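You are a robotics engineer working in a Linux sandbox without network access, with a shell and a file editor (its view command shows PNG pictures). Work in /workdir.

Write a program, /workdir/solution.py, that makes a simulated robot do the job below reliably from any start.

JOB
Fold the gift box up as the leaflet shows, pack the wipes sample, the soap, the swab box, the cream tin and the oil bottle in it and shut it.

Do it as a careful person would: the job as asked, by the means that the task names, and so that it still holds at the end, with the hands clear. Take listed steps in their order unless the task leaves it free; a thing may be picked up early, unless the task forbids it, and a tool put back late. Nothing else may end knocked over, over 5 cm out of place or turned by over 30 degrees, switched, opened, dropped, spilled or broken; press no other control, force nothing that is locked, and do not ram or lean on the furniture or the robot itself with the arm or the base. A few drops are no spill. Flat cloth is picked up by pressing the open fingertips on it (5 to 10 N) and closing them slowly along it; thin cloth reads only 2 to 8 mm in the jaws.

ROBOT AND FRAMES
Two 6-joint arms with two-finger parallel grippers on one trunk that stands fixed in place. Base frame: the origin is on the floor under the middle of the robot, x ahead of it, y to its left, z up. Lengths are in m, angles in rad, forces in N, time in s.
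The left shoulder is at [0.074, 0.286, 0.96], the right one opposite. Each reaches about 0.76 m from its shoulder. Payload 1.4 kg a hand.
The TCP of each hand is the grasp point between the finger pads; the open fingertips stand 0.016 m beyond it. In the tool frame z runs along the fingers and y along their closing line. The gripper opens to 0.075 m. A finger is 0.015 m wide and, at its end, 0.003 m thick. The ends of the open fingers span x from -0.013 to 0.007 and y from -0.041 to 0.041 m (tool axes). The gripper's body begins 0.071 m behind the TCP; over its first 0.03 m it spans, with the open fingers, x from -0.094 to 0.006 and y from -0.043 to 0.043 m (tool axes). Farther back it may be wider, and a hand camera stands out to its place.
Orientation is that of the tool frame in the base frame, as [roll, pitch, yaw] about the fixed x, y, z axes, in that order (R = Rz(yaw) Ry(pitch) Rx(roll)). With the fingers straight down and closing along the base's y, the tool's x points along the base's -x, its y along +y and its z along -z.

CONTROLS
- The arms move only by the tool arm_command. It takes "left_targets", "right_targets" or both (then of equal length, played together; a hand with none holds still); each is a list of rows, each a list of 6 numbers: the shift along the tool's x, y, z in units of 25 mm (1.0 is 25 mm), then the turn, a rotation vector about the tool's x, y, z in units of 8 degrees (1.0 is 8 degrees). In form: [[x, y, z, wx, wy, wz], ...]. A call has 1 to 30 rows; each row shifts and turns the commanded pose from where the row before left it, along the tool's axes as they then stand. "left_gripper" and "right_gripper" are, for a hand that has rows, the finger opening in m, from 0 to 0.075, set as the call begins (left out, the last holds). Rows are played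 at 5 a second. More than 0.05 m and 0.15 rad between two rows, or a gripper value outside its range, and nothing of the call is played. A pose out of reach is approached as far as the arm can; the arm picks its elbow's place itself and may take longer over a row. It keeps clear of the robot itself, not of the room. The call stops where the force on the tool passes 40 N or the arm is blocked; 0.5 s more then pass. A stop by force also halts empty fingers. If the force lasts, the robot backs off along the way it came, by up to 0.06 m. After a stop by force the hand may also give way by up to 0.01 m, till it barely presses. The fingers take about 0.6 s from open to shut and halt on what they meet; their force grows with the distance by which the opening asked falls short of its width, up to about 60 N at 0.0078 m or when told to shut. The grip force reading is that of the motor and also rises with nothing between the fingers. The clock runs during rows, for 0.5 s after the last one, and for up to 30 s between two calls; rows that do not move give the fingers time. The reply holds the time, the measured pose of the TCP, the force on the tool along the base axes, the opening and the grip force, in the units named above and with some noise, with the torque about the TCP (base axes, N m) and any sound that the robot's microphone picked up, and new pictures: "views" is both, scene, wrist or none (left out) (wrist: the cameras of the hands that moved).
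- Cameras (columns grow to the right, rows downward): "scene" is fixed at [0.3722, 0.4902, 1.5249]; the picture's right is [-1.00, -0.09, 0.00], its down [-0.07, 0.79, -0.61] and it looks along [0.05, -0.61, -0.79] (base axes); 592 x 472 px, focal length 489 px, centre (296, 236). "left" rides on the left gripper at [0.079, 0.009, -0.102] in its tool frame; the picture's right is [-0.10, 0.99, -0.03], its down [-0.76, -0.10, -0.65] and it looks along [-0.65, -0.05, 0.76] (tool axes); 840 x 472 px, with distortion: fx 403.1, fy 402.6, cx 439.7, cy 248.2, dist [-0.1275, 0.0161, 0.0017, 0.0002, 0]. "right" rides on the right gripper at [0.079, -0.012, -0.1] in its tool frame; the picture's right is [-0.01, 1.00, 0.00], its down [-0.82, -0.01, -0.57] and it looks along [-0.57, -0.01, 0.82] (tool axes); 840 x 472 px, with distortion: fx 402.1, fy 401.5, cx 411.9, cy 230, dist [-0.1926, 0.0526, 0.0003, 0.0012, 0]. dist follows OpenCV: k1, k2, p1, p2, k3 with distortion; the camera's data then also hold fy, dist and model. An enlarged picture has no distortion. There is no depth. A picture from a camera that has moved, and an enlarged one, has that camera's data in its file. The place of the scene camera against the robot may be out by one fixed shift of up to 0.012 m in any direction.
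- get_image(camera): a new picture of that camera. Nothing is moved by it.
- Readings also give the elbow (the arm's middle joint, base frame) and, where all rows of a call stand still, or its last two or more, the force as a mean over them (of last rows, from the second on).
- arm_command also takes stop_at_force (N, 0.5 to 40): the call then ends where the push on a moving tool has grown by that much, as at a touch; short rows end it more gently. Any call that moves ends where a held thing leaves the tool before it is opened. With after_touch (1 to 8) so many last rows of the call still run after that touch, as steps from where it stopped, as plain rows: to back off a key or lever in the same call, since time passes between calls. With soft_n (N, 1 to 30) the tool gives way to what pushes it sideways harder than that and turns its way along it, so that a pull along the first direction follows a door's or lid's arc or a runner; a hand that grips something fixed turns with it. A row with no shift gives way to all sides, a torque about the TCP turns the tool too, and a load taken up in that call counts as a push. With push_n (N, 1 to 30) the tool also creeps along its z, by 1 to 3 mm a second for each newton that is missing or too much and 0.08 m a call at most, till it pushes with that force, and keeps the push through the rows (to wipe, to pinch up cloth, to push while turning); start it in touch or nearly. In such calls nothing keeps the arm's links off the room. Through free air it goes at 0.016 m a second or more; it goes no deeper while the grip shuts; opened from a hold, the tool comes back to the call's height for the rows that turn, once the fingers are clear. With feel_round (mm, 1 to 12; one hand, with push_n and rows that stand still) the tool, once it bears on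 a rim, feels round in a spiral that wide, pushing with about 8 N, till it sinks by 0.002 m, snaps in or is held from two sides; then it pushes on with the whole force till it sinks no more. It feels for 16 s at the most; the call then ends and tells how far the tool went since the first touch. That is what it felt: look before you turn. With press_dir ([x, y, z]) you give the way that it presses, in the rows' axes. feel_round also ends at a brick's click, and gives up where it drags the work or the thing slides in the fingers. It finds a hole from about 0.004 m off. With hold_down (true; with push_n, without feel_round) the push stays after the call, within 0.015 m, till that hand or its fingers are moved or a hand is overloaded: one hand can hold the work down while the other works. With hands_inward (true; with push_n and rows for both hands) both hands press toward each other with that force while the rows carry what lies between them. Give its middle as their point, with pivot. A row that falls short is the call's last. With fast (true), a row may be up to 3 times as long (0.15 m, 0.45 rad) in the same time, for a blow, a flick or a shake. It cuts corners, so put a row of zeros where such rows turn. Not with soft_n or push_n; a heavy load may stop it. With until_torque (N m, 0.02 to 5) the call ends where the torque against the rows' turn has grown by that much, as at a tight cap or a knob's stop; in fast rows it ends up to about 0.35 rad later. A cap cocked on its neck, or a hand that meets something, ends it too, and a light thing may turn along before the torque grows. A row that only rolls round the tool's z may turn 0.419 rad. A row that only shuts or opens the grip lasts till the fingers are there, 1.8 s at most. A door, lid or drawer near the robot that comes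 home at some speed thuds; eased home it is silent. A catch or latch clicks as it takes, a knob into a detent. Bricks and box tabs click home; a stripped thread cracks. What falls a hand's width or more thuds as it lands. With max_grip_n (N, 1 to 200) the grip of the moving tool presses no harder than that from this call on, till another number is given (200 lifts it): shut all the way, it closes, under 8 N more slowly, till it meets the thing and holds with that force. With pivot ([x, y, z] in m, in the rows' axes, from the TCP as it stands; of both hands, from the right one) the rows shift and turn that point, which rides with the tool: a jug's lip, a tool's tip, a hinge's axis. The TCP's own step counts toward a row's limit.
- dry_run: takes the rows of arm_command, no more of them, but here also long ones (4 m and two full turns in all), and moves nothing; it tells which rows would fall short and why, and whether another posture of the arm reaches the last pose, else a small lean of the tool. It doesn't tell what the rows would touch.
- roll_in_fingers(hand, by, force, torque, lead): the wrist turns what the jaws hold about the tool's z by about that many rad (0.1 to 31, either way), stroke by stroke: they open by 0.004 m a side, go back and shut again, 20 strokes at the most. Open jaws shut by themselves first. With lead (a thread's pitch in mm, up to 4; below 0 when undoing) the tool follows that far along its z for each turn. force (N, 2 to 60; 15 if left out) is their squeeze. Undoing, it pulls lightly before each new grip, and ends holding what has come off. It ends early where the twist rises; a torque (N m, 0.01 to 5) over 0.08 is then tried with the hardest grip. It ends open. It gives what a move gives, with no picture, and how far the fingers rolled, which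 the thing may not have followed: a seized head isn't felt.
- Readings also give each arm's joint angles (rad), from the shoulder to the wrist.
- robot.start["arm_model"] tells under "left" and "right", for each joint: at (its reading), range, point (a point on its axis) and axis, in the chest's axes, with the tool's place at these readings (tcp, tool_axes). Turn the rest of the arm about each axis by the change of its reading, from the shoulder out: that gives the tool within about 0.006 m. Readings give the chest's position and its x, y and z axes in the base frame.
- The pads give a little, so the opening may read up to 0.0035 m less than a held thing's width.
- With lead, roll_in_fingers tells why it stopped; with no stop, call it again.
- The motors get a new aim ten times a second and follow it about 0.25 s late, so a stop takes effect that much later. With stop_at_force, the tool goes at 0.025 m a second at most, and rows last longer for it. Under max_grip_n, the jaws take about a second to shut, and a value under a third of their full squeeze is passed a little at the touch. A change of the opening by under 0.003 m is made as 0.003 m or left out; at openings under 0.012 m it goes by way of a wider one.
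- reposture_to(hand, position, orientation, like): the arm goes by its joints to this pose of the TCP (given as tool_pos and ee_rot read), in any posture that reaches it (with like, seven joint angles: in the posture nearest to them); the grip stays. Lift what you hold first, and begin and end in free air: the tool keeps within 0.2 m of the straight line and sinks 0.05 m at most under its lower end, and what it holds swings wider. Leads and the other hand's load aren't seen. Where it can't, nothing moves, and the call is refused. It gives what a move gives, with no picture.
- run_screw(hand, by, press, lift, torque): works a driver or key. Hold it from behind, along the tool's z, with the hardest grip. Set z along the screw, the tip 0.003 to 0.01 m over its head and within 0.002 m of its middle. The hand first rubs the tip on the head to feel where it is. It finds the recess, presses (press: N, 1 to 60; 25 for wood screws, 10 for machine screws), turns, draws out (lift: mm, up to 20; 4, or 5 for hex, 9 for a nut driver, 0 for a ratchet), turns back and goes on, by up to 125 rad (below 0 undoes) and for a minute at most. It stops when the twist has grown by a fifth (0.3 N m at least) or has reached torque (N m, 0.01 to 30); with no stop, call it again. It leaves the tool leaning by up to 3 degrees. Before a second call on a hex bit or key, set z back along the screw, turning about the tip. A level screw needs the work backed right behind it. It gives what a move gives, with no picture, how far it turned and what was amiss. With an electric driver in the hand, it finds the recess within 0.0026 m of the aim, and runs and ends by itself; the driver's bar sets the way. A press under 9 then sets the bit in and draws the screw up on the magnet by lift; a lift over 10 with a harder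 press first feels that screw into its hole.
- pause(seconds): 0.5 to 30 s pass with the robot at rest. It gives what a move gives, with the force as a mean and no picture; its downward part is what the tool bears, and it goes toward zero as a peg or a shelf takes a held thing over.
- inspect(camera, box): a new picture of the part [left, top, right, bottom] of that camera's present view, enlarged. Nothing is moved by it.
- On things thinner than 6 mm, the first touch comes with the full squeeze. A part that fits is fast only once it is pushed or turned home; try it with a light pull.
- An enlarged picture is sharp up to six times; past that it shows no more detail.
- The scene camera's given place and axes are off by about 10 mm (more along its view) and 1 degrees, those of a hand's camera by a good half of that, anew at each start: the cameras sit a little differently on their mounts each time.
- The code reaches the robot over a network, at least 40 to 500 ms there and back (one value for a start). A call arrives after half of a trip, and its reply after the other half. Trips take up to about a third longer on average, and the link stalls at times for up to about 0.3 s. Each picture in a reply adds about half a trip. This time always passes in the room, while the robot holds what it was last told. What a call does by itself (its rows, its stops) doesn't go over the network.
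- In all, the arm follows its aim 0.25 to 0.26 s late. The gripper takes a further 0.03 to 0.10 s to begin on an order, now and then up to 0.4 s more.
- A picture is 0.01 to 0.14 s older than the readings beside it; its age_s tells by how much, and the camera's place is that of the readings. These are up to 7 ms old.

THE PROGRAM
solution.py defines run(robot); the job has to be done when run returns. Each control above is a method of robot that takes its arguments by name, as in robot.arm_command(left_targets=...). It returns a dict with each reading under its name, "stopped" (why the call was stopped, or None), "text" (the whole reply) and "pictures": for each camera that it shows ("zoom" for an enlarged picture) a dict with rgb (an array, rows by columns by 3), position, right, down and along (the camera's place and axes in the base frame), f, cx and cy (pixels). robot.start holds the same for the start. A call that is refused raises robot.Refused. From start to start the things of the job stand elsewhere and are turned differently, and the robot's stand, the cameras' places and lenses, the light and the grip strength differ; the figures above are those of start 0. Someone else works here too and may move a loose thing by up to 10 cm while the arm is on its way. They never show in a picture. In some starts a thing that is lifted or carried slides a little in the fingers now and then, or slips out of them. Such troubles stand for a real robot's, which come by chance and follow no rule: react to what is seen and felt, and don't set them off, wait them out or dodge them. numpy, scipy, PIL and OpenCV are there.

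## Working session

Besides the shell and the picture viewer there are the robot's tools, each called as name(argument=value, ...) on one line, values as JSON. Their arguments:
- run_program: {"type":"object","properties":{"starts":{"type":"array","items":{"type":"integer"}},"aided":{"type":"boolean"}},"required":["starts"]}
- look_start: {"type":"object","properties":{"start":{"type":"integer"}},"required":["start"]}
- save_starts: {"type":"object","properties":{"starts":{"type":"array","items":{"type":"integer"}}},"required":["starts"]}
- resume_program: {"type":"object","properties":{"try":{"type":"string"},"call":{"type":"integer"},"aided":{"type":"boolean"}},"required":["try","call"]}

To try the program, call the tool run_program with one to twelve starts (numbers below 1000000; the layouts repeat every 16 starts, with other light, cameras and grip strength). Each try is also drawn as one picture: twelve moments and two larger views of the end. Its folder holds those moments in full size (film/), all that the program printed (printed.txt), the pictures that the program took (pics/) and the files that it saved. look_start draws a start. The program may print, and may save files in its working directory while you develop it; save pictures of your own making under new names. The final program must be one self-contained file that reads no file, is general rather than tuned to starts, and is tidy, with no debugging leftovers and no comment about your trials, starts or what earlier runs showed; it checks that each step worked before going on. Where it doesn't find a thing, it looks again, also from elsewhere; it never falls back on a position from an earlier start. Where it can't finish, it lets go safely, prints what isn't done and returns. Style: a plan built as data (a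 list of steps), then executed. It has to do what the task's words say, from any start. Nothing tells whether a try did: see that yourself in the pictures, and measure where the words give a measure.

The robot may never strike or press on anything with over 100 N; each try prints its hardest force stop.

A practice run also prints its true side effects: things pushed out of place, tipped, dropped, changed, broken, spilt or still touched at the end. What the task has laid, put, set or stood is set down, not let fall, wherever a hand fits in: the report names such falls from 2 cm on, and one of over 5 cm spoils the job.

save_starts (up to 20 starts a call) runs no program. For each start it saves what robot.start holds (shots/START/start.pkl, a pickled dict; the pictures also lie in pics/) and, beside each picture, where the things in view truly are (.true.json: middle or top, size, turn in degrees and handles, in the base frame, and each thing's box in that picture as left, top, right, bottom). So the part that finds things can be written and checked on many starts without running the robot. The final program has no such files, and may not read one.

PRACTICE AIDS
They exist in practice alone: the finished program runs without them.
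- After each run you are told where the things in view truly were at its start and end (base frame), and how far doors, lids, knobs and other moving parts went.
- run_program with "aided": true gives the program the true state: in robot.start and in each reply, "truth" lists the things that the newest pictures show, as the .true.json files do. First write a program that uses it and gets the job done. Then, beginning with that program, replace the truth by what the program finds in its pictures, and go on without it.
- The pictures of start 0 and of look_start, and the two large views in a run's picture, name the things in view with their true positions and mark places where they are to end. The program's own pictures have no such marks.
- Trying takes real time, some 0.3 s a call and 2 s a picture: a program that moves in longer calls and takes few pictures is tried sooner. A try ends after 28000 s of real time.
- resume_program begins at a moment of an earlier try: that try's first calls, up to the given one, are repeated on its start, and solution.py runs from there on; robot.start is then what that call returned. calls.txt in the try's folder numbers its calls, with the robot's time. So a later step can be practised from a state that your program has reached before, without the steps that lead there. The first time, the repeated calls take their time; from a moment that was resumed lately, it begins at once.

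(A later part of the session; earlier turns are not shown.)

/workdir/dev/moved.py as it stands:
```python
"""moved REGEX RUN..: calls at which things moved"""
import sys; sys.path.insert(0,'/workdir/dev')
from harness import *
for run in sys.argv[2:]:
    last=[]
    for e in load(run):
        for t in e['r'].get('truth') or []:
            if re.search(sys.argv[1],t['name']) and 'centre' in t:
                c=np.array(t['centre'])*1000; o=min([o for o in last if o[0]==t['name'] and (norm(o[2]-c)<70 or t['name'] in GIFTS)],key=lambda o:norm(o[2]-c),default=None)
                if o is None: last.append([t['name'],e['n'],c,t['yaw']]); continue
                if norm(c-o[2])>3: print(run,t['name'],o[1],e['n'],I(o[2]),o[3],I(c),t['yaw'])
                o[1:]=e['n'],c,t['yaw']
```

```bash
cd /workdir && ls && grep "^T\|FAILED\|^S end\|^M" runs/087_start65/out.txt | head -120
```

```text
dev
old
pics
runs
shots
solution.py
src
start0
M slide left [446,167,-23] -> [346,187,-23] 11s
M slide left [381,179,-18] -> [321,179,-18] 5s
M aside swab box [326,-33,-72] [338,-103,36]
M slide right [343,179,-16] -> [323,119,-16] 5s
M slide right [328,124,-14] -> [328,84,-14] 5s
M aside swab box [338,-103,36] [457,436,-54]
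M aside oil bottle [429,-131,99] [501,-246,18]
M slide right [335,99,-15] -> [415,99,-35] 6s
M slide right [410,98,-34] -> [390,38,-34] 6s
T   trouble: the cream tin is not where it was
S 297-314 ls stand [361,-48,-52]  FAILED
T   trouble: the fingers do not hold what they should
S 314-331 ls stand [366,-43,-52]  FAILED
T   trouble: the fingers do not hold what they should
S 331-348 ls stand [367,-41,-52]  FAILED
T   trouble: the fingers do not hold what they should
S 348-369 ls stand [366,-40,-52]  FAILED
T   trouble: the fingers do not hold what they should
S 369-386 ls stand [368,-42,-52]  FAILED
T   trouble: the fingers do not hold what they should
S 386-400 ls stand [367,-41,-52]  FAILED
T   trouble: the fingers do not hold what they should
S 400-414 ls stand [368,-42,-52]  FAILED
T   trouble: the fingers do not hold what they should
S 414-430 ls stand [368,-42,-52]  FAILED
T   trouble: the fingers do not hold what they should
S 430-447 ls stand [367,-42,-52]  FAILED
T   trouble: the fingers do not hold what they should
S 447-464 ls stand [365,-42,-52]  FAILED
T   trouble: the fingers do not hold what they should
S 464-479 ls stand [369,-41,-52]  FAILED
T   trouble: the fingers do not hold what they should
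S 479-494 ls stand [367,-40,-52]  FAILED
T   trouble: the fingers do not hold what they should
S 494-509 ls stand [366,-41,-52]  FAILED
M aside wipes sample [332,-256,-84] [332,-256,-84]
M aside cream tin [329,-260,0] [329,-260,0]
M aside soap [557,-101,-180] [530,-174,-165]
M aside wipes sample [332,-256,-84] [332,-256,-84]
M aside cream tin [329,-260,0] [329,-260,0]
M aside wipes sample [332,-256,-84] [332,-256,-84]
M aside cream tin [329,-260,0] [329,-260,0]
M slide right [365,-44,-51] -> [345,56,-101] 14s
M aside wipes sample [332,-256,-84] [332,-256,-84]
M aside cream tin [329,-260,0] [329,-260,0]
M slide right [364,-43,-51] -> [344,57,-101] 15s
M slide right [348,56,-100] -> [388,76,-90] 9s
M slide right [400,77,-94] -> [380,77,-64] 9s
M slide left [375,81,-65] -> [435,81,-15] 9s
M slide right [423,100,-6] -> [423,100,-26] 6s
M slide right [430,107,-25] -> [410,107,-5] 7s
M slide left [427,114,2] -> [427,114,-8] 4s
M slide left [429,104,-8] -> [369,104,-58] 4s
M slide left [358,91,-55] -> [358,251,-175] 8s
M aside cream tin [329,-260,0] [329,-260,0]
T   trouble: the wipes sample cannot be got at
S 1053-1094 wipes sample pack [367,254,-175]  FAILED
M aside cream tin [329,-260,0] [329,-260,0]
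T   trouble: the wipes sample cannot be got at
S 1094-1135 wipes sample pack [368,255,-175]  FAILED
M aside cream tin [329,-260,0] [329,-260,0]
T   trouble: the wipes sample cannot be got at
S 1135-1176 wipes sample pack [366,254,-175]  FAILED
T   trouble: the cream tin is not to be found
S 1176-1254 wipes sample pack [366,256,-175]  FAILED
M slide left [366,256,-175] -> [346,116,175] 3s
T fault injected wipes sample
T   trouble: injected
S 1254-1289 wipes sample pack [348,112,176]  FAILED
T   trouble: the wipes sample is not where it was
S 1289-1314 wipes sample pack [348,112,176]  FAILED
T   trouble: the cream tin cannot be got at
S 1373-1418 cream tin pack [346,117,176]  FAILED
T   trouble: the cream tin cannot be got at
S 1418-1424 cream tin pack [346,117,176]  FAILED
T   trouble: the cream tin cannot be got at
S 1424-1430 cream tin pack [349,119,176]  FAILED
T   trouble: the cream tin cannot be got at
S 1430-1436 cream tin pack [346,117,176]  FAILED
T   trouble: the cream tin cannot be got at
S 1436-1442 cream tin pack [344,116,176]  FAILED
T   trouble: the cream tin cannot be got at
S 1442-1448 cream tin pack [347,116,176] rs=95 FAILED
T   trouble: the cream tin cannot be got at
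S 1448-1454 cream tin pack [346,116,176] rs=91 FAILED
T   trouble: the cream tin cannot be got at
S 1454-1460 cream tin pack [345,116,176]  FAILED
T   trouble: the cream tin cannot be got at
S 1460-1466 cream tin pack [344,115,176]  FAILED
T   trouble: the cream tin cannot be got at
S 1466-1472 cream tin pack [348,116,176]  FAILED
T   trouble: the cream tin cannot be got at
S 1472-1478 cream tin pack [347,115,176]  FAILED
T lost the step does not work
S end ['cream tin'] clock 3063.3 real 3255 cpu 469 MB 332
```

```bash
cd /workdir && python dev/moved.py 'cream' 087_start65 | head -60; ls runs/087_start65 | head
```

```text
087_start65 cream tin 291 292 [298,-200,739] -76.0 [57,-253,0] -153.0
calls.txt
ck1019.pkl
ck1053.pkl
ck1094.pkl
ck1135.pkl
ck1176.pkl
ck1254.pkl
ck1289.pkl
ck1314.pkl
ck1334.pkl
```

```bash
cd /workdir && grep -n "" runs/087_start65/out.txt | sed -n 1,60p | cut -c1-220; echo ......; grep -n "^S" runs/087_start65/out.txt | head -20
```

```text
1:S survey [446,167,-23] 728.6 20 5
2:ck 92  t 147.0
3:M slide left [446,167,-23] -> [346,187,-23] 11s
4:  way left [0,150,3] z [0,0,10] y [0,-10,0] q [5,58,-17,50,1,-61]
5:  hover [-0.8  3.9 -0.3]
6:  96 1 l d[1,0,5] 0deg F[-1,0,0] o75.1 g0
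7:  97 2 l d[-1,-1,-1] 1deg F[-3,-1,-7] o74.8 g0 [385,180,732,-17,0]
8:  98 3 l d[-1,-1,-3] 1deg F[0,0,1] o75.1 g0
9:  look 104 2 0.91  err [0,1,0] 
10:M slide left [381,179,-18] -> [321,179,-18] 5s
11:  way left [0,0,57] z [0,0,10] y [-10,0,0] q [-53,53,-22,59,0,19]
12:  gift swab box [325,-34,-72] true [326,-35,-72] 0 [0.73, 0.748]
13:  way left [0,0,5] z [0,0,10] y [-10,0,0] q [-53,58,-19,51,0,19]
14:  111 0 l d[0,-1,0] 0deg F[0,0,0] o56.0 g0
15:  112 1 l d[0,0,-2] 0deg F[-1,0,0] o33.6 g7
16:  113 2 l d[-2,2,-9] 1deg F[2,-1,1] o33.6 g7
17:  way left [0,0,5] z [0,0,10] y [-10,0,0] q [-50,64,-31,57,0,-87]
18:  116 1 l d[-2,0,-1] 0deg F[0,0,1] o33.6 g7
19:  117 2 l d[-1,1,-6] 1deg F[1,0,0] o39.4 g0
20:  gift swab box [338,-103,36] true [337,-104,37] 0 [0.73, 0.748]
21:M aside swab box [326,-33,-72] [338,-103,36]
22:  way left [0,150,3] z [0,0,10] y [0,-10,0] q [9,43,12,35,1,-62]
23:  hover [-1.   4.5 -0. ]
24:  122 1 l d[1,0,2] 0deg F[-1,0,-1] o74.5 g0
25:  123 2 l d[-4,3,-1] 1deg F[-2,-3,-7] o74.5 g0 [348,181,732,-14,0]
26:  124 3 l d[-2,1,-3] 0deg F[0,0,1] o74.5 g0
27:  look 130 2 0.94  err [-2,1,0] 
28:  way left [148,84,0] z [0,1,10] y [-10,0,0] q [-9,68,-37,61,-3,6]
29:  hover [ 0.5  0.6 -0. ]
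30:  136 1 l d[0,-4,-2] 1deg F[-1,-3,-21] o67.3 g0
31:  137 2 l d[0,-2,-2] 1deg F[0,-5,-22] o62.9 g12
32:  138 3 l d[-1,0,-5] 1deg F[-1,-6,-20] o48.7 g16 rbe=38
33:  139 4 l d[0,5,-3] 1deg F[-4,1,1] o74.8 g0 rbe=14 [346,177,732,-15,0]
34:  look 145 2 0.94  err [-3,0,0] rfe=5
35:S 92-145 rs bend [340,175,-16] rfe=5 rbe=15
36:  way left [145,87,2] z [0,2,10] y [0,-10,2] q [-1,60,-19,52,-11,-74]
37:  hover [1.3 2.8 0.3]
38:  152 1 l d[1,2,4] 0deg F[0,0,0] o55.7 g0
39:  153 2 l d[0,1,1] 0deg F[-1,0,-1] o38.6 g22
40:  155 3 l d[1,1,1] 0deg F[0,0,0] o38.6 g22 rs=63 [347,175,734,-15,1]
41:  156 4 l d[0,2,1] 0deg F[2,0,0] o38.6 g22 rs=24 [346,177,734,-15,1]
42:  157 5 l d[-3,1,-6] 1deg F[1,0,0] o53.6 g0 rs=26 [346,177,732,-15,0]
43:  look 163 2 0.84  err [0,4,0] 
44:S 145-163 rs lever [343,179,-16] rs=24 rfe=-1
45:M slide right [343,179,-16] -> [323,119,-16] 5s
46:  way right [0,-30,3] z [0,0,10] y [10,0,0] q [65,71,-46,62,-1,-102]
47:  hover [-2.1 -6.7 -0. ]
48:  169 1 r d[-2,0,3] 0deg F[0,3,-1] o75.1 g0
49:  170 2 r d[1,-4,-2] 1deg F[0,-3,-7] o74.8 g0 [333,126,732,-14,0]
50:  171 3 r d[2,-3,-5] 1deg F[0,1,0] o75.1 g0
51:  look 177 2 0.88  err [-1,0,0] 
52:M slide right [328,124,-14] -> [328,84,-14] 5s
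53:  way left [0,0,57] z [0,0,10] y [-10,0,0] q [-50,59,-34,64,0,-86]
54:  gift swab box [338,-104,36] true [337,-104,37] 0 [0.73, 0.748]
55:  way left [0,0,5] z [0,0,10] y [-10,0,0] q [-50,64,-31,57,0,-86]
56:  185 0 l d[0,-1,0] 1deg F[-1,0,0] o55.7 g0
57:  186 1 l d[0,1,-2] 0deg F[1,-1,-1] o33.6 g7
58:  187 2 l d[-1,3,-9] 1deg F[1,-2,1] o33.6 g8
59:  way left [0,0,5] z [0,0,10] y [-10,0,0] q [13,52,-6,44,1,67]
60:  190 1 l d[-3,-1,-3] 1deg F[1,1,0] o33.6 g7
......
1:S survey [446,167,-23] 728.6 20 5
35:S 92-145 rs bend [340,175,-16] rfe=5 rbe=15
44:S 145-163 rs lever [343,179,-16] rs=24 rfe=-1
89:S 163-233 rs stand [335,99,-15] fw=0 rs=65 rfe=2
105:S 233-261 ls bend [410,98,-34] lbe=14
124:S 261-297 ls lever [362,-47,-53] ls=27
129:S 297-314 ls stand [361,-48,-52]  FAILED
137:S 314-331 ls stand [366,-43,-52]  FAILED
145:S 331-348 ls stand [367,-41,-52]  FAILED
154:S 348-369 ls stand [366,-40,-52]  FAILED
162:S 369-386 ls stand [368,-42,-52]  FAILED
170:S 386-400 ls stand [367,-41,-52]  FAILED
178:S 400-414 ls stand [368,-42,-52]  FAILED
186:S 414-430 ls stand [368,-42,-52]  FAILED
194:S 430-447 ls stand [367,-42,-52]  FAILED
202:S 447-464 ls stand [365,-42,-52]  FAILED
210:S 464-479 ls stand [369,-41,-52]  FAILED
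218:S 479-494 ls stand [367,-40,-52]  FAILED
226:S 494-509 ls stand [366,-41,-52]  FAILED
238:S 509-532 ls stand [367,-45,-52] ls=65
```

```bash
cd /workdir && cat src/a_geom.py src/b_arm.py src/c_box.py
```

```text
"""Folds the gift box, packs the five gifts into it and shuts it.

Lengths are in mm, angles in degrees, forces in N and moments in N mm. Poses are 4 x 4 matrices;
most functions also take stacks of them.
"""
import re
from contextlib import suppress
from dataclasses import dataclass, replace
from functools import partial
from itertools import product, takewhile

import cv2
import numpy as np
from scipy.optimize import least_squares
from scipy.sparse import csr_matrix
from scipy.sparse.csgraph import dijkstra
from scipy.spatial.transform import Rotation

HANDS = ('left', 'right')
SPINS, ALL_SPINS = (0, 180), (0, 90, 180, 270)
OTHER = {'left': 'right', 'right': 'left'}


class Mishap(Exception):
    """A step went wrong, and may be tried again."""


class OutOfReach(Mishap):
    """An arm could not follow its path."""


class NoRoom(Mishap):
    """No place of the box allows a step."""


class Lost(Exception):
    """The job cannot go on."""


# A fit fails with one of the latter two where a picture shows nothing of use.
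TROUBLES = Mishap, ValueError, cv2.error


# ---------------------------------------------------------------- poses

def at(x=0., y=0., z=0.):
    pose = np.tile(np.eye(4), np.broadcast(x, y, z).shape + (1, 1))
    pose[..., 0, 3], pose[..., 1, 3], pose[..., 2, 3] = x, y, z
    return pose


def cos(angle):
    return np.cos(np.radians(angle))


def sin(angle):
    return np.sin(np.radians(angle))


def atan2(y, x):
    return np.degrees(np.arctan2(y, x))


def wrap(angle):
    return (angle + 180) % 360 - 180


def turn(axis, angle):
    i, j = (axis + 1) % 3, (axis + 2) % 3
    pose = np.tile(np.eye(4), np.shape(angle) + (1, 1))
    pose[..., i, i] = pose[..., j, j] = cos(angle)
    pose[..., j, i] = sin(angle)
    pose[..., i, j] = -pose[..., j, i]
    return pose


def rx(angle):
    return turn(0, angle)


def ry(angle):
    return turn(1, angle)


def rz(angle):
    return turn(2, angle)


def inv(pose):
    return np.linalg.inv(pose)


def norm(vectors):
    return np.linalg.norm(vectors, axis=-1)


def carry(pose, points):
    """The points (n x 3) as the pose places them."""
    return np.asarray(points, float) @ np.swapaxes(pose[..., :3, :3], -1, -2) + pose[..., None, :3, 3]


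def from_vector(vector):
    """The pose given by a shift and a rotation vector."""
    pose = at(*vector[:3])
    pose[:3, :3] = cv2.Rodrigues(np.radians(vector[3:]))[0]
    return pose


def to_vector(pose):
    return np.concatenate([pose[..., :3, 3], Rotation.from_matrix(pose[..., :3, :3]).as_rotvec(degrees=True)], -1)


def place_of(pose):
    """The x, y and yaw of a pose on the table."""
    return np.r_[pose[:2, 3], atan2(pose[1, 0], pose[0, 0])]


def blend(start, end, share):
    return start @ from_vector(to_vector(inv(start) @ end) * share)


def in_batches(function, stack):
    """The function's values for a tall stack, worked out in little memory."""
    return np.concatenate([function(stack[first:first + 500]) for first in range(0, len(stack), 500)] + [[]])
# ---------------------------------------------------------------- arms
# The hand's frame has its origin between the fingertips, z up the fingers, x along their closing
# line and y toward the camera.

TOOL_TO_HAND = at(z=16) @ rx(180) @ rz(-90)
WRIST_TO_HAND = at(166.3, 0, -44) @ ry(90) @ TOOL_TO_HAND
LINKS = [(at(), 2), (at(20), 1), (at(z=264), 1), (at(245, 0, 60), 1), (at(74), 2), (at(), 0)]
SHOULDER = {'left': at(60, 300, 960), 'right': at(60, -300, 960)}
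JOINT_RANGE = np.array([[-148, -88, -68, -88, -88, -118], [148, 118, 85, 88, 88, 118]])
JOINT_STIFFNESS = np.radians([70e3, 70e3, 65e3, 12e3, 10.5e3, 10e3])
HAND_BALLS = np.array([[-36, -3, 7], [36, -3, 7], [-44, -6, 60], [44, -6, 60], [-22, -61, 80], [22, -61, 80],
                       [0, 0, 6], [0, -20, 41], [0, -44, 81], [0, -44, 116], [0, -44, 156], [0, 87, 127], [0, 40, 124]])
WRIST_BALLS = np.array([[74, 0, 0], [100, 0, -45], [70, 0, 50], [45, 0, 5]])
BALL_RADII = np.array([14, 14, 24, 24, 52, 52] + [14, 27, 50, 47, 35, 21, 15] + [40, 30, 48, 54] + [55, 49, 44, 44] + [45, 45, 45, 55])
OF_HAND, OF_FOREARM, OF_UPPER_ARM, BUT_FINGERS = slice(0, 16), slice(15, 21), slice(21, 25), slice(6, 25)
TRUNK = np.array([156, 440, 852])


def arm_frames(hand, joints):
    """The frame after each joint, then that of the hand."""
    frames = [SHOULDER[hand]]
    for i, (link, axis) in enumerate(LINKS):
        frames.append(frames[-1] @ link @ turn(axis, joints[..., i]))
    return frames[1:] + [frames[-1] @ WRIST_TO_HAND]


def hand_pose(hand, joints):
    return arm_frames(hand, joints)[-1]


def joints_for(hand, pose):
    """Inverse kinematics. For a pose out of reach the elbow is given past its stretched angle."""
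    wrist = inv(SHOULDER[hand]) @ pose @ inv(WRIST_TO_HAND)
    swing = atan2(wrist[..., 1, 3], wrist[..., 0, 3])
    wrist = rz(-swing) @ wrist
    pitch = wrap(atan2(-wrist[..., 2, 0], wrist[..., 0, 0]) - 90) + 90
    yaw = np.degrees(np.arcsin(np.clip(wrist[..., 1, 0], -1, 1)))
    roll = atan2(-wrist[..., 1, 2], wrist[..., 1, 1])
    out, up = wrist[..., 0, 3] - 20 - 74 * cos(pitch), wrist[..., 2, 3] + 74 * sin(pitch)
    forearm = np.hypot(245, 60)
    stretch = (out ** 2 + up ** 2 - 264 ** 2 - forearm ** 2) / (2 * 264 * forearm)
    bend = np.degrees(np.arccos(np.clip(stretch, -1, 1))) - 100 * np.maximum(stretch - 1, 0)
    shoulder = atan2(out, up) - atan2(forearm * sin(bend), 264 + forearm * cos(bend))
    elbow = bend - atan2(245, 60)
    return np.stack([swing, shoulder, elbow, pitch - shoulder - elbow, yaw, roll], -1)


def joint_room(joints):
    """Degrees left to the nearest joint stop, or to a nearly stretched elbow."""
    to_stop = np.minimum(joints - JOINT_RANGE[0], JOINT_RANGE[1] - joints).min(-1)
    return np.minimum(to_stop, (joints[..., 2] + 62) / 2)


def strained(hand, joints, force, moment):
    """The aims at which the soft joints, standing at these angles, exert this load at the fingertips."""
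    frames = arm_frames(hand, joints)
    torques = [(frame[..., :3, axis] * (moment + np.cross(frames[-1][..., :3, 3] - frame[..., :3, 3], force))).sum(-1)
               for frame, (_, axis) in zip(frames, LINKS)]
    return joints + np.stack(torques, -1) / JOINT_STIFFNESS


def arm_balls(hand, joints):
    """Middles of the balls that enclose the hand, the forearm and the upper arm."""
    frames = arm_frames(hand, joints)
    forearm = carry(frames[2], [[245 * share, 0, 60 * min(1, 4 * share)] for share in (1, .75, .5, .25)])
    upper_arm = carry(frames[1], [[0, 0, z] for z in (264, 176, 88, 0)])
    return np.concatenate([carry(frames[-1], HAND_BALLS), carry(frames[3], WRIST_BALLS), forearm, upper_arm], -2)


def arms_apart(balls, others, own=BUT_FINGERS, theirs=BUT_FINGERS):
    gaps = norm(balls[..., own, None, :] - others[..., None, theirs, :]) - BALL_RADII[own, None] - BALL_RADII[theirs]
    return gaps.min((-1, -2))


def trunk_room(balls):
    """The least gap between the hand and the trunk, the mast behind the shoulders or its own arm."""
    hand = balls[..., OF_HAND, :]
    beyond = np.stack([hand[..., 0], np.abs(hand[..., 1]), hand[..., 2]], -1) - TRUNK
    to_trunk = norm(np.maximum(beyond, 0)) + np.minimum(beyond.max(-1), 0)
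    gaps = np.minimum(to_trunk, hand[..., 0] - 10) - BALL_RADII[OF_HAND]
    return np.minimum(gaps.min(-1), arms_apart(balls, balls, OF_HAND, OF_UPPER_ARM))


class Arm:
    """Tells how an arm truly stands for a reading, and what to command for a true pose."""

    ERROR_SPREAD = np.array([1, 1, 1, 3, 3, 1] + [6, 6, 6, .4, .4, .4] + [5, 5, 5, .7, .7, .7])

    def __init__(self, hand):
        self.hand = hand
        self.errors = np.zeros(18)

    def mount(self):
        return SHOULDER[self.hand] @ from_vector(self.errors[6:12]) @ inv(SHOULDER[self.hand])

    def true_pose(self, read):
        return self.mount() @ hand_pose(self.hand, joints_for(self.hand, read) + self.errors[:6])

    def true_camera(self, read, camera):
        return self.true_pose(read) @ inv(read) @ camera @ from_vector(self.errors[12:])

    def joints(self, pose):
        return joints_for(self.hand, inv(self.mount()) @ pose) - self.errors[:6]

    def command(self, pose, force, moment):
        """The pose to command so that the soft arm comes to this pose, exerting this load."""
        joints = strained(self.hand, self.joints(pose), force, moment)
        return hand_pose(self.hand, np.clip(joints, *(JOINT_RANGE * .995)))


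def read_pose(reply, hand):
    tool = at(*np.multiply(reply[hand + '_tool_pos'], 1000))
    tool[:3, :3] = Rotation.from_euler('xyz', reply[hand + '_ee_rot']).as_matrix()
    return tool @ TOOL_TO_HAND


def grip_of(hand, opening, squeeze=200):
    return {} if opening is None else {hand + '_gripper': min(opening, 75) / 1000, 'max_grip_n': squeeze}


class Driver:
    """Sends paths to the robot and keeps track of what it was last told."""

    def __init__(self, robot):
        self.robot = robot
        self.reply = robot.start
        self.commanded = {hand: self.read(hand) for hand in HANDS}
        self.clicks = 0

    def read(self, hand):
        return read_pose(self.reply, hand)

    def opening(self, hand):
        return self.reply[hand + '_opening'] * 1000

    def joints(self, hand):
        return joints_for(hand, self.commanded[hand])

    def rows_through(self, hand, poses, stride=40, swing=8):
        """The path through the poses, cut into rows of at most that shift and turn."""
        rows, last = [], self.commanded[hand]
        for pose in poses:
            step = to_vector(inv(last) @ pose)
            count = int(max(norm(step[:3]) / stride, norm(step[3:]) / swing)) + 1
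            rows += [blend(last, pose, (i + 1) / count) for i in range(count)]
            last = pose
        return rows

    def send(self, paths, grip):
        """Plays the rows in one call, and tells why it was stopped, if it was."""
        targets = {}
        for hand, rows in paths.items():
            tools = np.array([self.commanded[hand], *rows]) @ inv(TOOL_TO_HAND)
            targets[hand + '_targets'] = (to_vector(inv(tools[:-1]) @ tools[1:]) / [25, 25, 25, 8, 8, 8]).tolist()
        try:
            self.reply = self.robot.arm_command(**targets, **grip)
        except self.robot.Refused as refusal:
            raise Mishap(f'a move was refused ({refusal})') from None
        self.clicks += str(self.reply.get('heard')).count('click')
        self.commanded.update({hand: rows[-1] for hand, rows in paths.items()})
        if any('out of reach' in key for key in self.reply):
            self.stay(paths)
            raise OutOfReach('a pose is out of reach')
        return self.reply['stopped'] or 'an arm has gone slack' * any(map(self.slack, HANDS))

    def play(self, paths, wait=0, loosely=False, snaps=False, **grip):
        """Plays the rows of one hand or of both, and waits at the last."""
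        count = max(map(len, paths.values()))
        paths = {hand: [rows[i * len(rows) // count] for i in range(count)] + rows[-1:] * round(5 * wait) for hand, rows in paths.items()}
        stop = self.send({hand: rows[:30] for hand, rows in paths.items()}, grip)
        if stop:
            left = {hand: [self.commanded[hand]] for hand in HANDS}
            self.stay(HANDS)
            slip = re.search(r'row (\d+).*left the tool', stop)
            if not (snaps or slip and loosely):
                raise Mishap(f'a move ended early ({stop})')
            left.update({hand: [self.commanded[hand]] if snaps else rows[max(int(slip[1]), 1) - 1:] for hand, rows in paths.items()})
            self.play({hand: self.rows_through(hand, rows, 20) for hand, rows in left.items()}, loosely=True, **grip)
        elif count + round(5 * wait) > 30:
            self.play({hand: rows[30:] for hand, rows in paths.items()}, 0, loosely, snaps)

    def stay(self, hands):
        self.commanded.update({hand: self.read(hand) for hand in hands})
        for hand in hands:
            self.anchor(hand)

    def anchor(self, hand):
        """Sends the commanded pose in full: rows are only steps from it, and any stop shifts it by an untold amount."""
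        tool = self.commanded[hand] @ inv(TOOL_TO_HAND)
        with suppress(self.robot.Refused):
            self.reply = {**self.reply, **self.robot.reposture_to(
                hand=hand, position=(tool[:3, 3] / 1000).tolist(), like=self.reply[hand + '_joint angles'],
                orientation=Rotation.from_matrix(tool[:3, :3]).as_euler('xyz').tolist())}

    def slack(self, hand):
        """Whether the hand is farther from its commanded pose than its load explains, as after a stop between calls."""
        return norm((self.commanded[hand] - self.read(hand))[:3, 3]) > 50 + 9 * norm(np.array(self.reply[hand + '_ft_force']))
# ---------------------------------------------------------------- the box
# The box's frame lies on the table under the middle of its floor, with x to the box's right and y
# toward the lid. A panel's outline is given as it lies in the flat blank.

HALF_BOARD = 1.5


@dataclass
class Panel:
    parent: str
    hinge: tuple
    heading: float
    outline: np.ndarray


def mirrored(half):
    return np.array(half + [(-x, y) for x, y in reversed(half)], float)


def make_panels():
    panels = {
        'floor': Panel(None, (0, 0), 0, mirrored([(121.5, -64), (121.5, 64)])),
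        'front wall': Panel('floor', (0, -64), -90, mirrored([(123, -109.1), (123, -64)])),
        'wall top': Panel('front wall', (0, -109.1), -90, mirrored([(118.5, -115.9), (118.8, -109.1)])),
        'inner wall': Panel('wall top', (0, -115.9), -90, mirrored([(115.9, -157.6), (118.5, -115.9)])),
        'back wall': Panel('floor', (0, 64), 90, mirrored([(121.6, 64), (121.6, 109.2)])),
        'lid': Panel('back wall', (0, 109.2), 90, mirrored([(117.8, 109.2), (117.8, 227.2)])),
        'flap': Panel('lid', (0, 227.2), 90, mirrored([(112.4, 227.2), (100.7, 263.2)])),
    }
    for side, sign in (('left', -1), ('right', 1)):
        for name, parent, (x, y), heading, outline in (
                ('side', 'floor', (121.5, 0), 90 - 90 * sign,
                 [(121.5, -60.7), (166.6, -60.7), (166.6, 60.7), (121.5, 60.7)]),
                ('front ear', side + ' side', (144.8, -60.7), -90,
                 [(124.9, -60.7), (124.9, -118.3), (154.7, -118.3), (164.7, -98.3), (164.7, -60.7)]),
                ('back ear', side + ' side', (144.8, 60.7), 90,
                 [(124.9, 60.7), (164.8, 60.7), (164.8, 92.4), (155.2, 112.3), (124.9, 112.3)]),
                ('wing', 'lid', (117, 181), 90 - 90 * sign,
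                 [(117.8, 114.9), (124.9, 116.5), (132.1, 121.4), (142.7, 133.7), (154.1, 156), (154.1, 205.8),
                  (117.8, 220.2)])):
            panels[f'{side} {name}'] = Panel(parent, (sign * x, y), heading, (np.array(outline) * [sign, 1])[::sign])
    return panels


PANELS = make_panels()
FLAT = {name: 0. for name in PANELS if name != 'floor'}
BLANK = mirrored([
    (49.5, -157.6), (51.4, -160.4), (82.8, -160.4), (84.4, -157.6), (115.9, -157.6), (118.5, -118.3), (154.7, -118.3),
    (164.7, -98.3), (164.7, -60.7), (166.6, -60.7), (166.6, 60.7), (164.8, 60.7), (164.8, 92.4), (155.2, 112.3),
    (118, 112.3), (117.8, 114.9), (124.9, 116.5), (132.1, 121.4), (142.7, 133.7), (154.1, 156), (154.1, 205.8),
    (117.8, 220.2), (117.8, 227.2), (112.4, 227.2), (100.7, 263.2)])
FLAT_CREASE = {name: at(*panel.hinge) @ rz(panel.heading) for name, panel in PANELS.items()}
FROM_CREASE = {name: inv(pose) for name, pose in FLAT_CREASE.items()}


def panel_frames(angles):
    """For each panel, the pose that takes its flat outline to the middle of the folded board."""
    frames = {'floor': at(z=HALF_BOARD)}
    for name in FLAT:
        frames[name] = frames[PANELS[name].parent] @ FLAT_CREASE[name] @ ry(-angles[name]) @ FROM_CREASE[name]
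    return frames


def crease(name, angles=FLAT):
    """The frame on the middle of a panel's crease: x out along its parent, z to the inside.

    The panel folds by ry(-angle), and a hand leans outward by ry(lean).
    """
    return panel_frames(angles)[PANELS[name].parent] @ FLAT_CREASE[name]


def along_edges(outline, spacing, margin):
    """Points on an outline, and its outward normals there."""
    points, normals = [], []
    for start, end in zip(outline, np.roll(outline, -1, 0)):
        length = norm(end - start)
        if length > 2.5 * margin:
            dx, dy = (end - start) / length
            for run in np.linspace(margin, length - margin, int(length / spacing) + 2):
                points.append([start[0] + dx * run, start[1] + dy * run, 0])
                normals.append([dy, -dx, 0])
    return np.array(points), np.array(normals)


def bounds(outline):
    """For each edge of a convex outline, the row that gives with (x, y, 1) how far a point lies outside it."""
    edges = np.roll(outline, -1, 0) - outline
    normals = np.c_[edges[:, 1], -edges[:, 0]] / norm(edges)[:, None]
    return np.c_[normals, -(outline * normals).sum(1)]


def spread_over(outline, spacing):
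    grid = np.array(list(product(range(-170, 170, spacing), range(-160, 270, spacing), [0])))
    return np.r_[along_edges(outline, spacing, .1)[0], grid[((grid + [0, 0, 1]) @ bounds(outline).T < -4).all(1)]]


PANEL_CORNERS = np.array([[(*panel.outline[min(i, len(panel.outline) - 1)], 0) for i in range(7)] for panel in PANELS.values()])
PANEL_POINTS = {name: spread_over(panel.outline, 14) for name, panel in PANELS.items()}


def box_points(angles, names=PANELS):
    frames = panel_frames(angles)
    return np.concatenate([carry(frames[name], PANEL_POINTS[name]) for name in names])


def placed_panels(box, angles):
    """The frames of all panels, stacked along the third last axis."""
    return np.stack([box @ frame for frame in panel_frames(angles).values()], -3)


def behind_panels(eye, points, frames):
    """Which of the points the panels, placed by their frames, hide from the eye."""
    corners, normals = carry(frames, PANEL_CORNERS) - eye, frames[:, None, :3, 2]
    heights = (normals * corners[:, :1]).sum(-1, keepdims=True)
    sides = np.cross(np.roll(corners, -1, 1), corners)
    planes = np.float32(np.concatenate([sides, -normals], 1) * np.sign(heights))
    outside = (planes.reshape(-1, 3) @ np.float32(points - eye).T).reshape(*planes.shape[:2], len(points))
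    outside[:, -1] += np.abs(heights[:, 0]) + .2
    return outside.max(1).min(0) <= 0


def hangs_on(name, root):
    return name is not None and (name == root or hangs_on(PANELS[name].parent, root))
```

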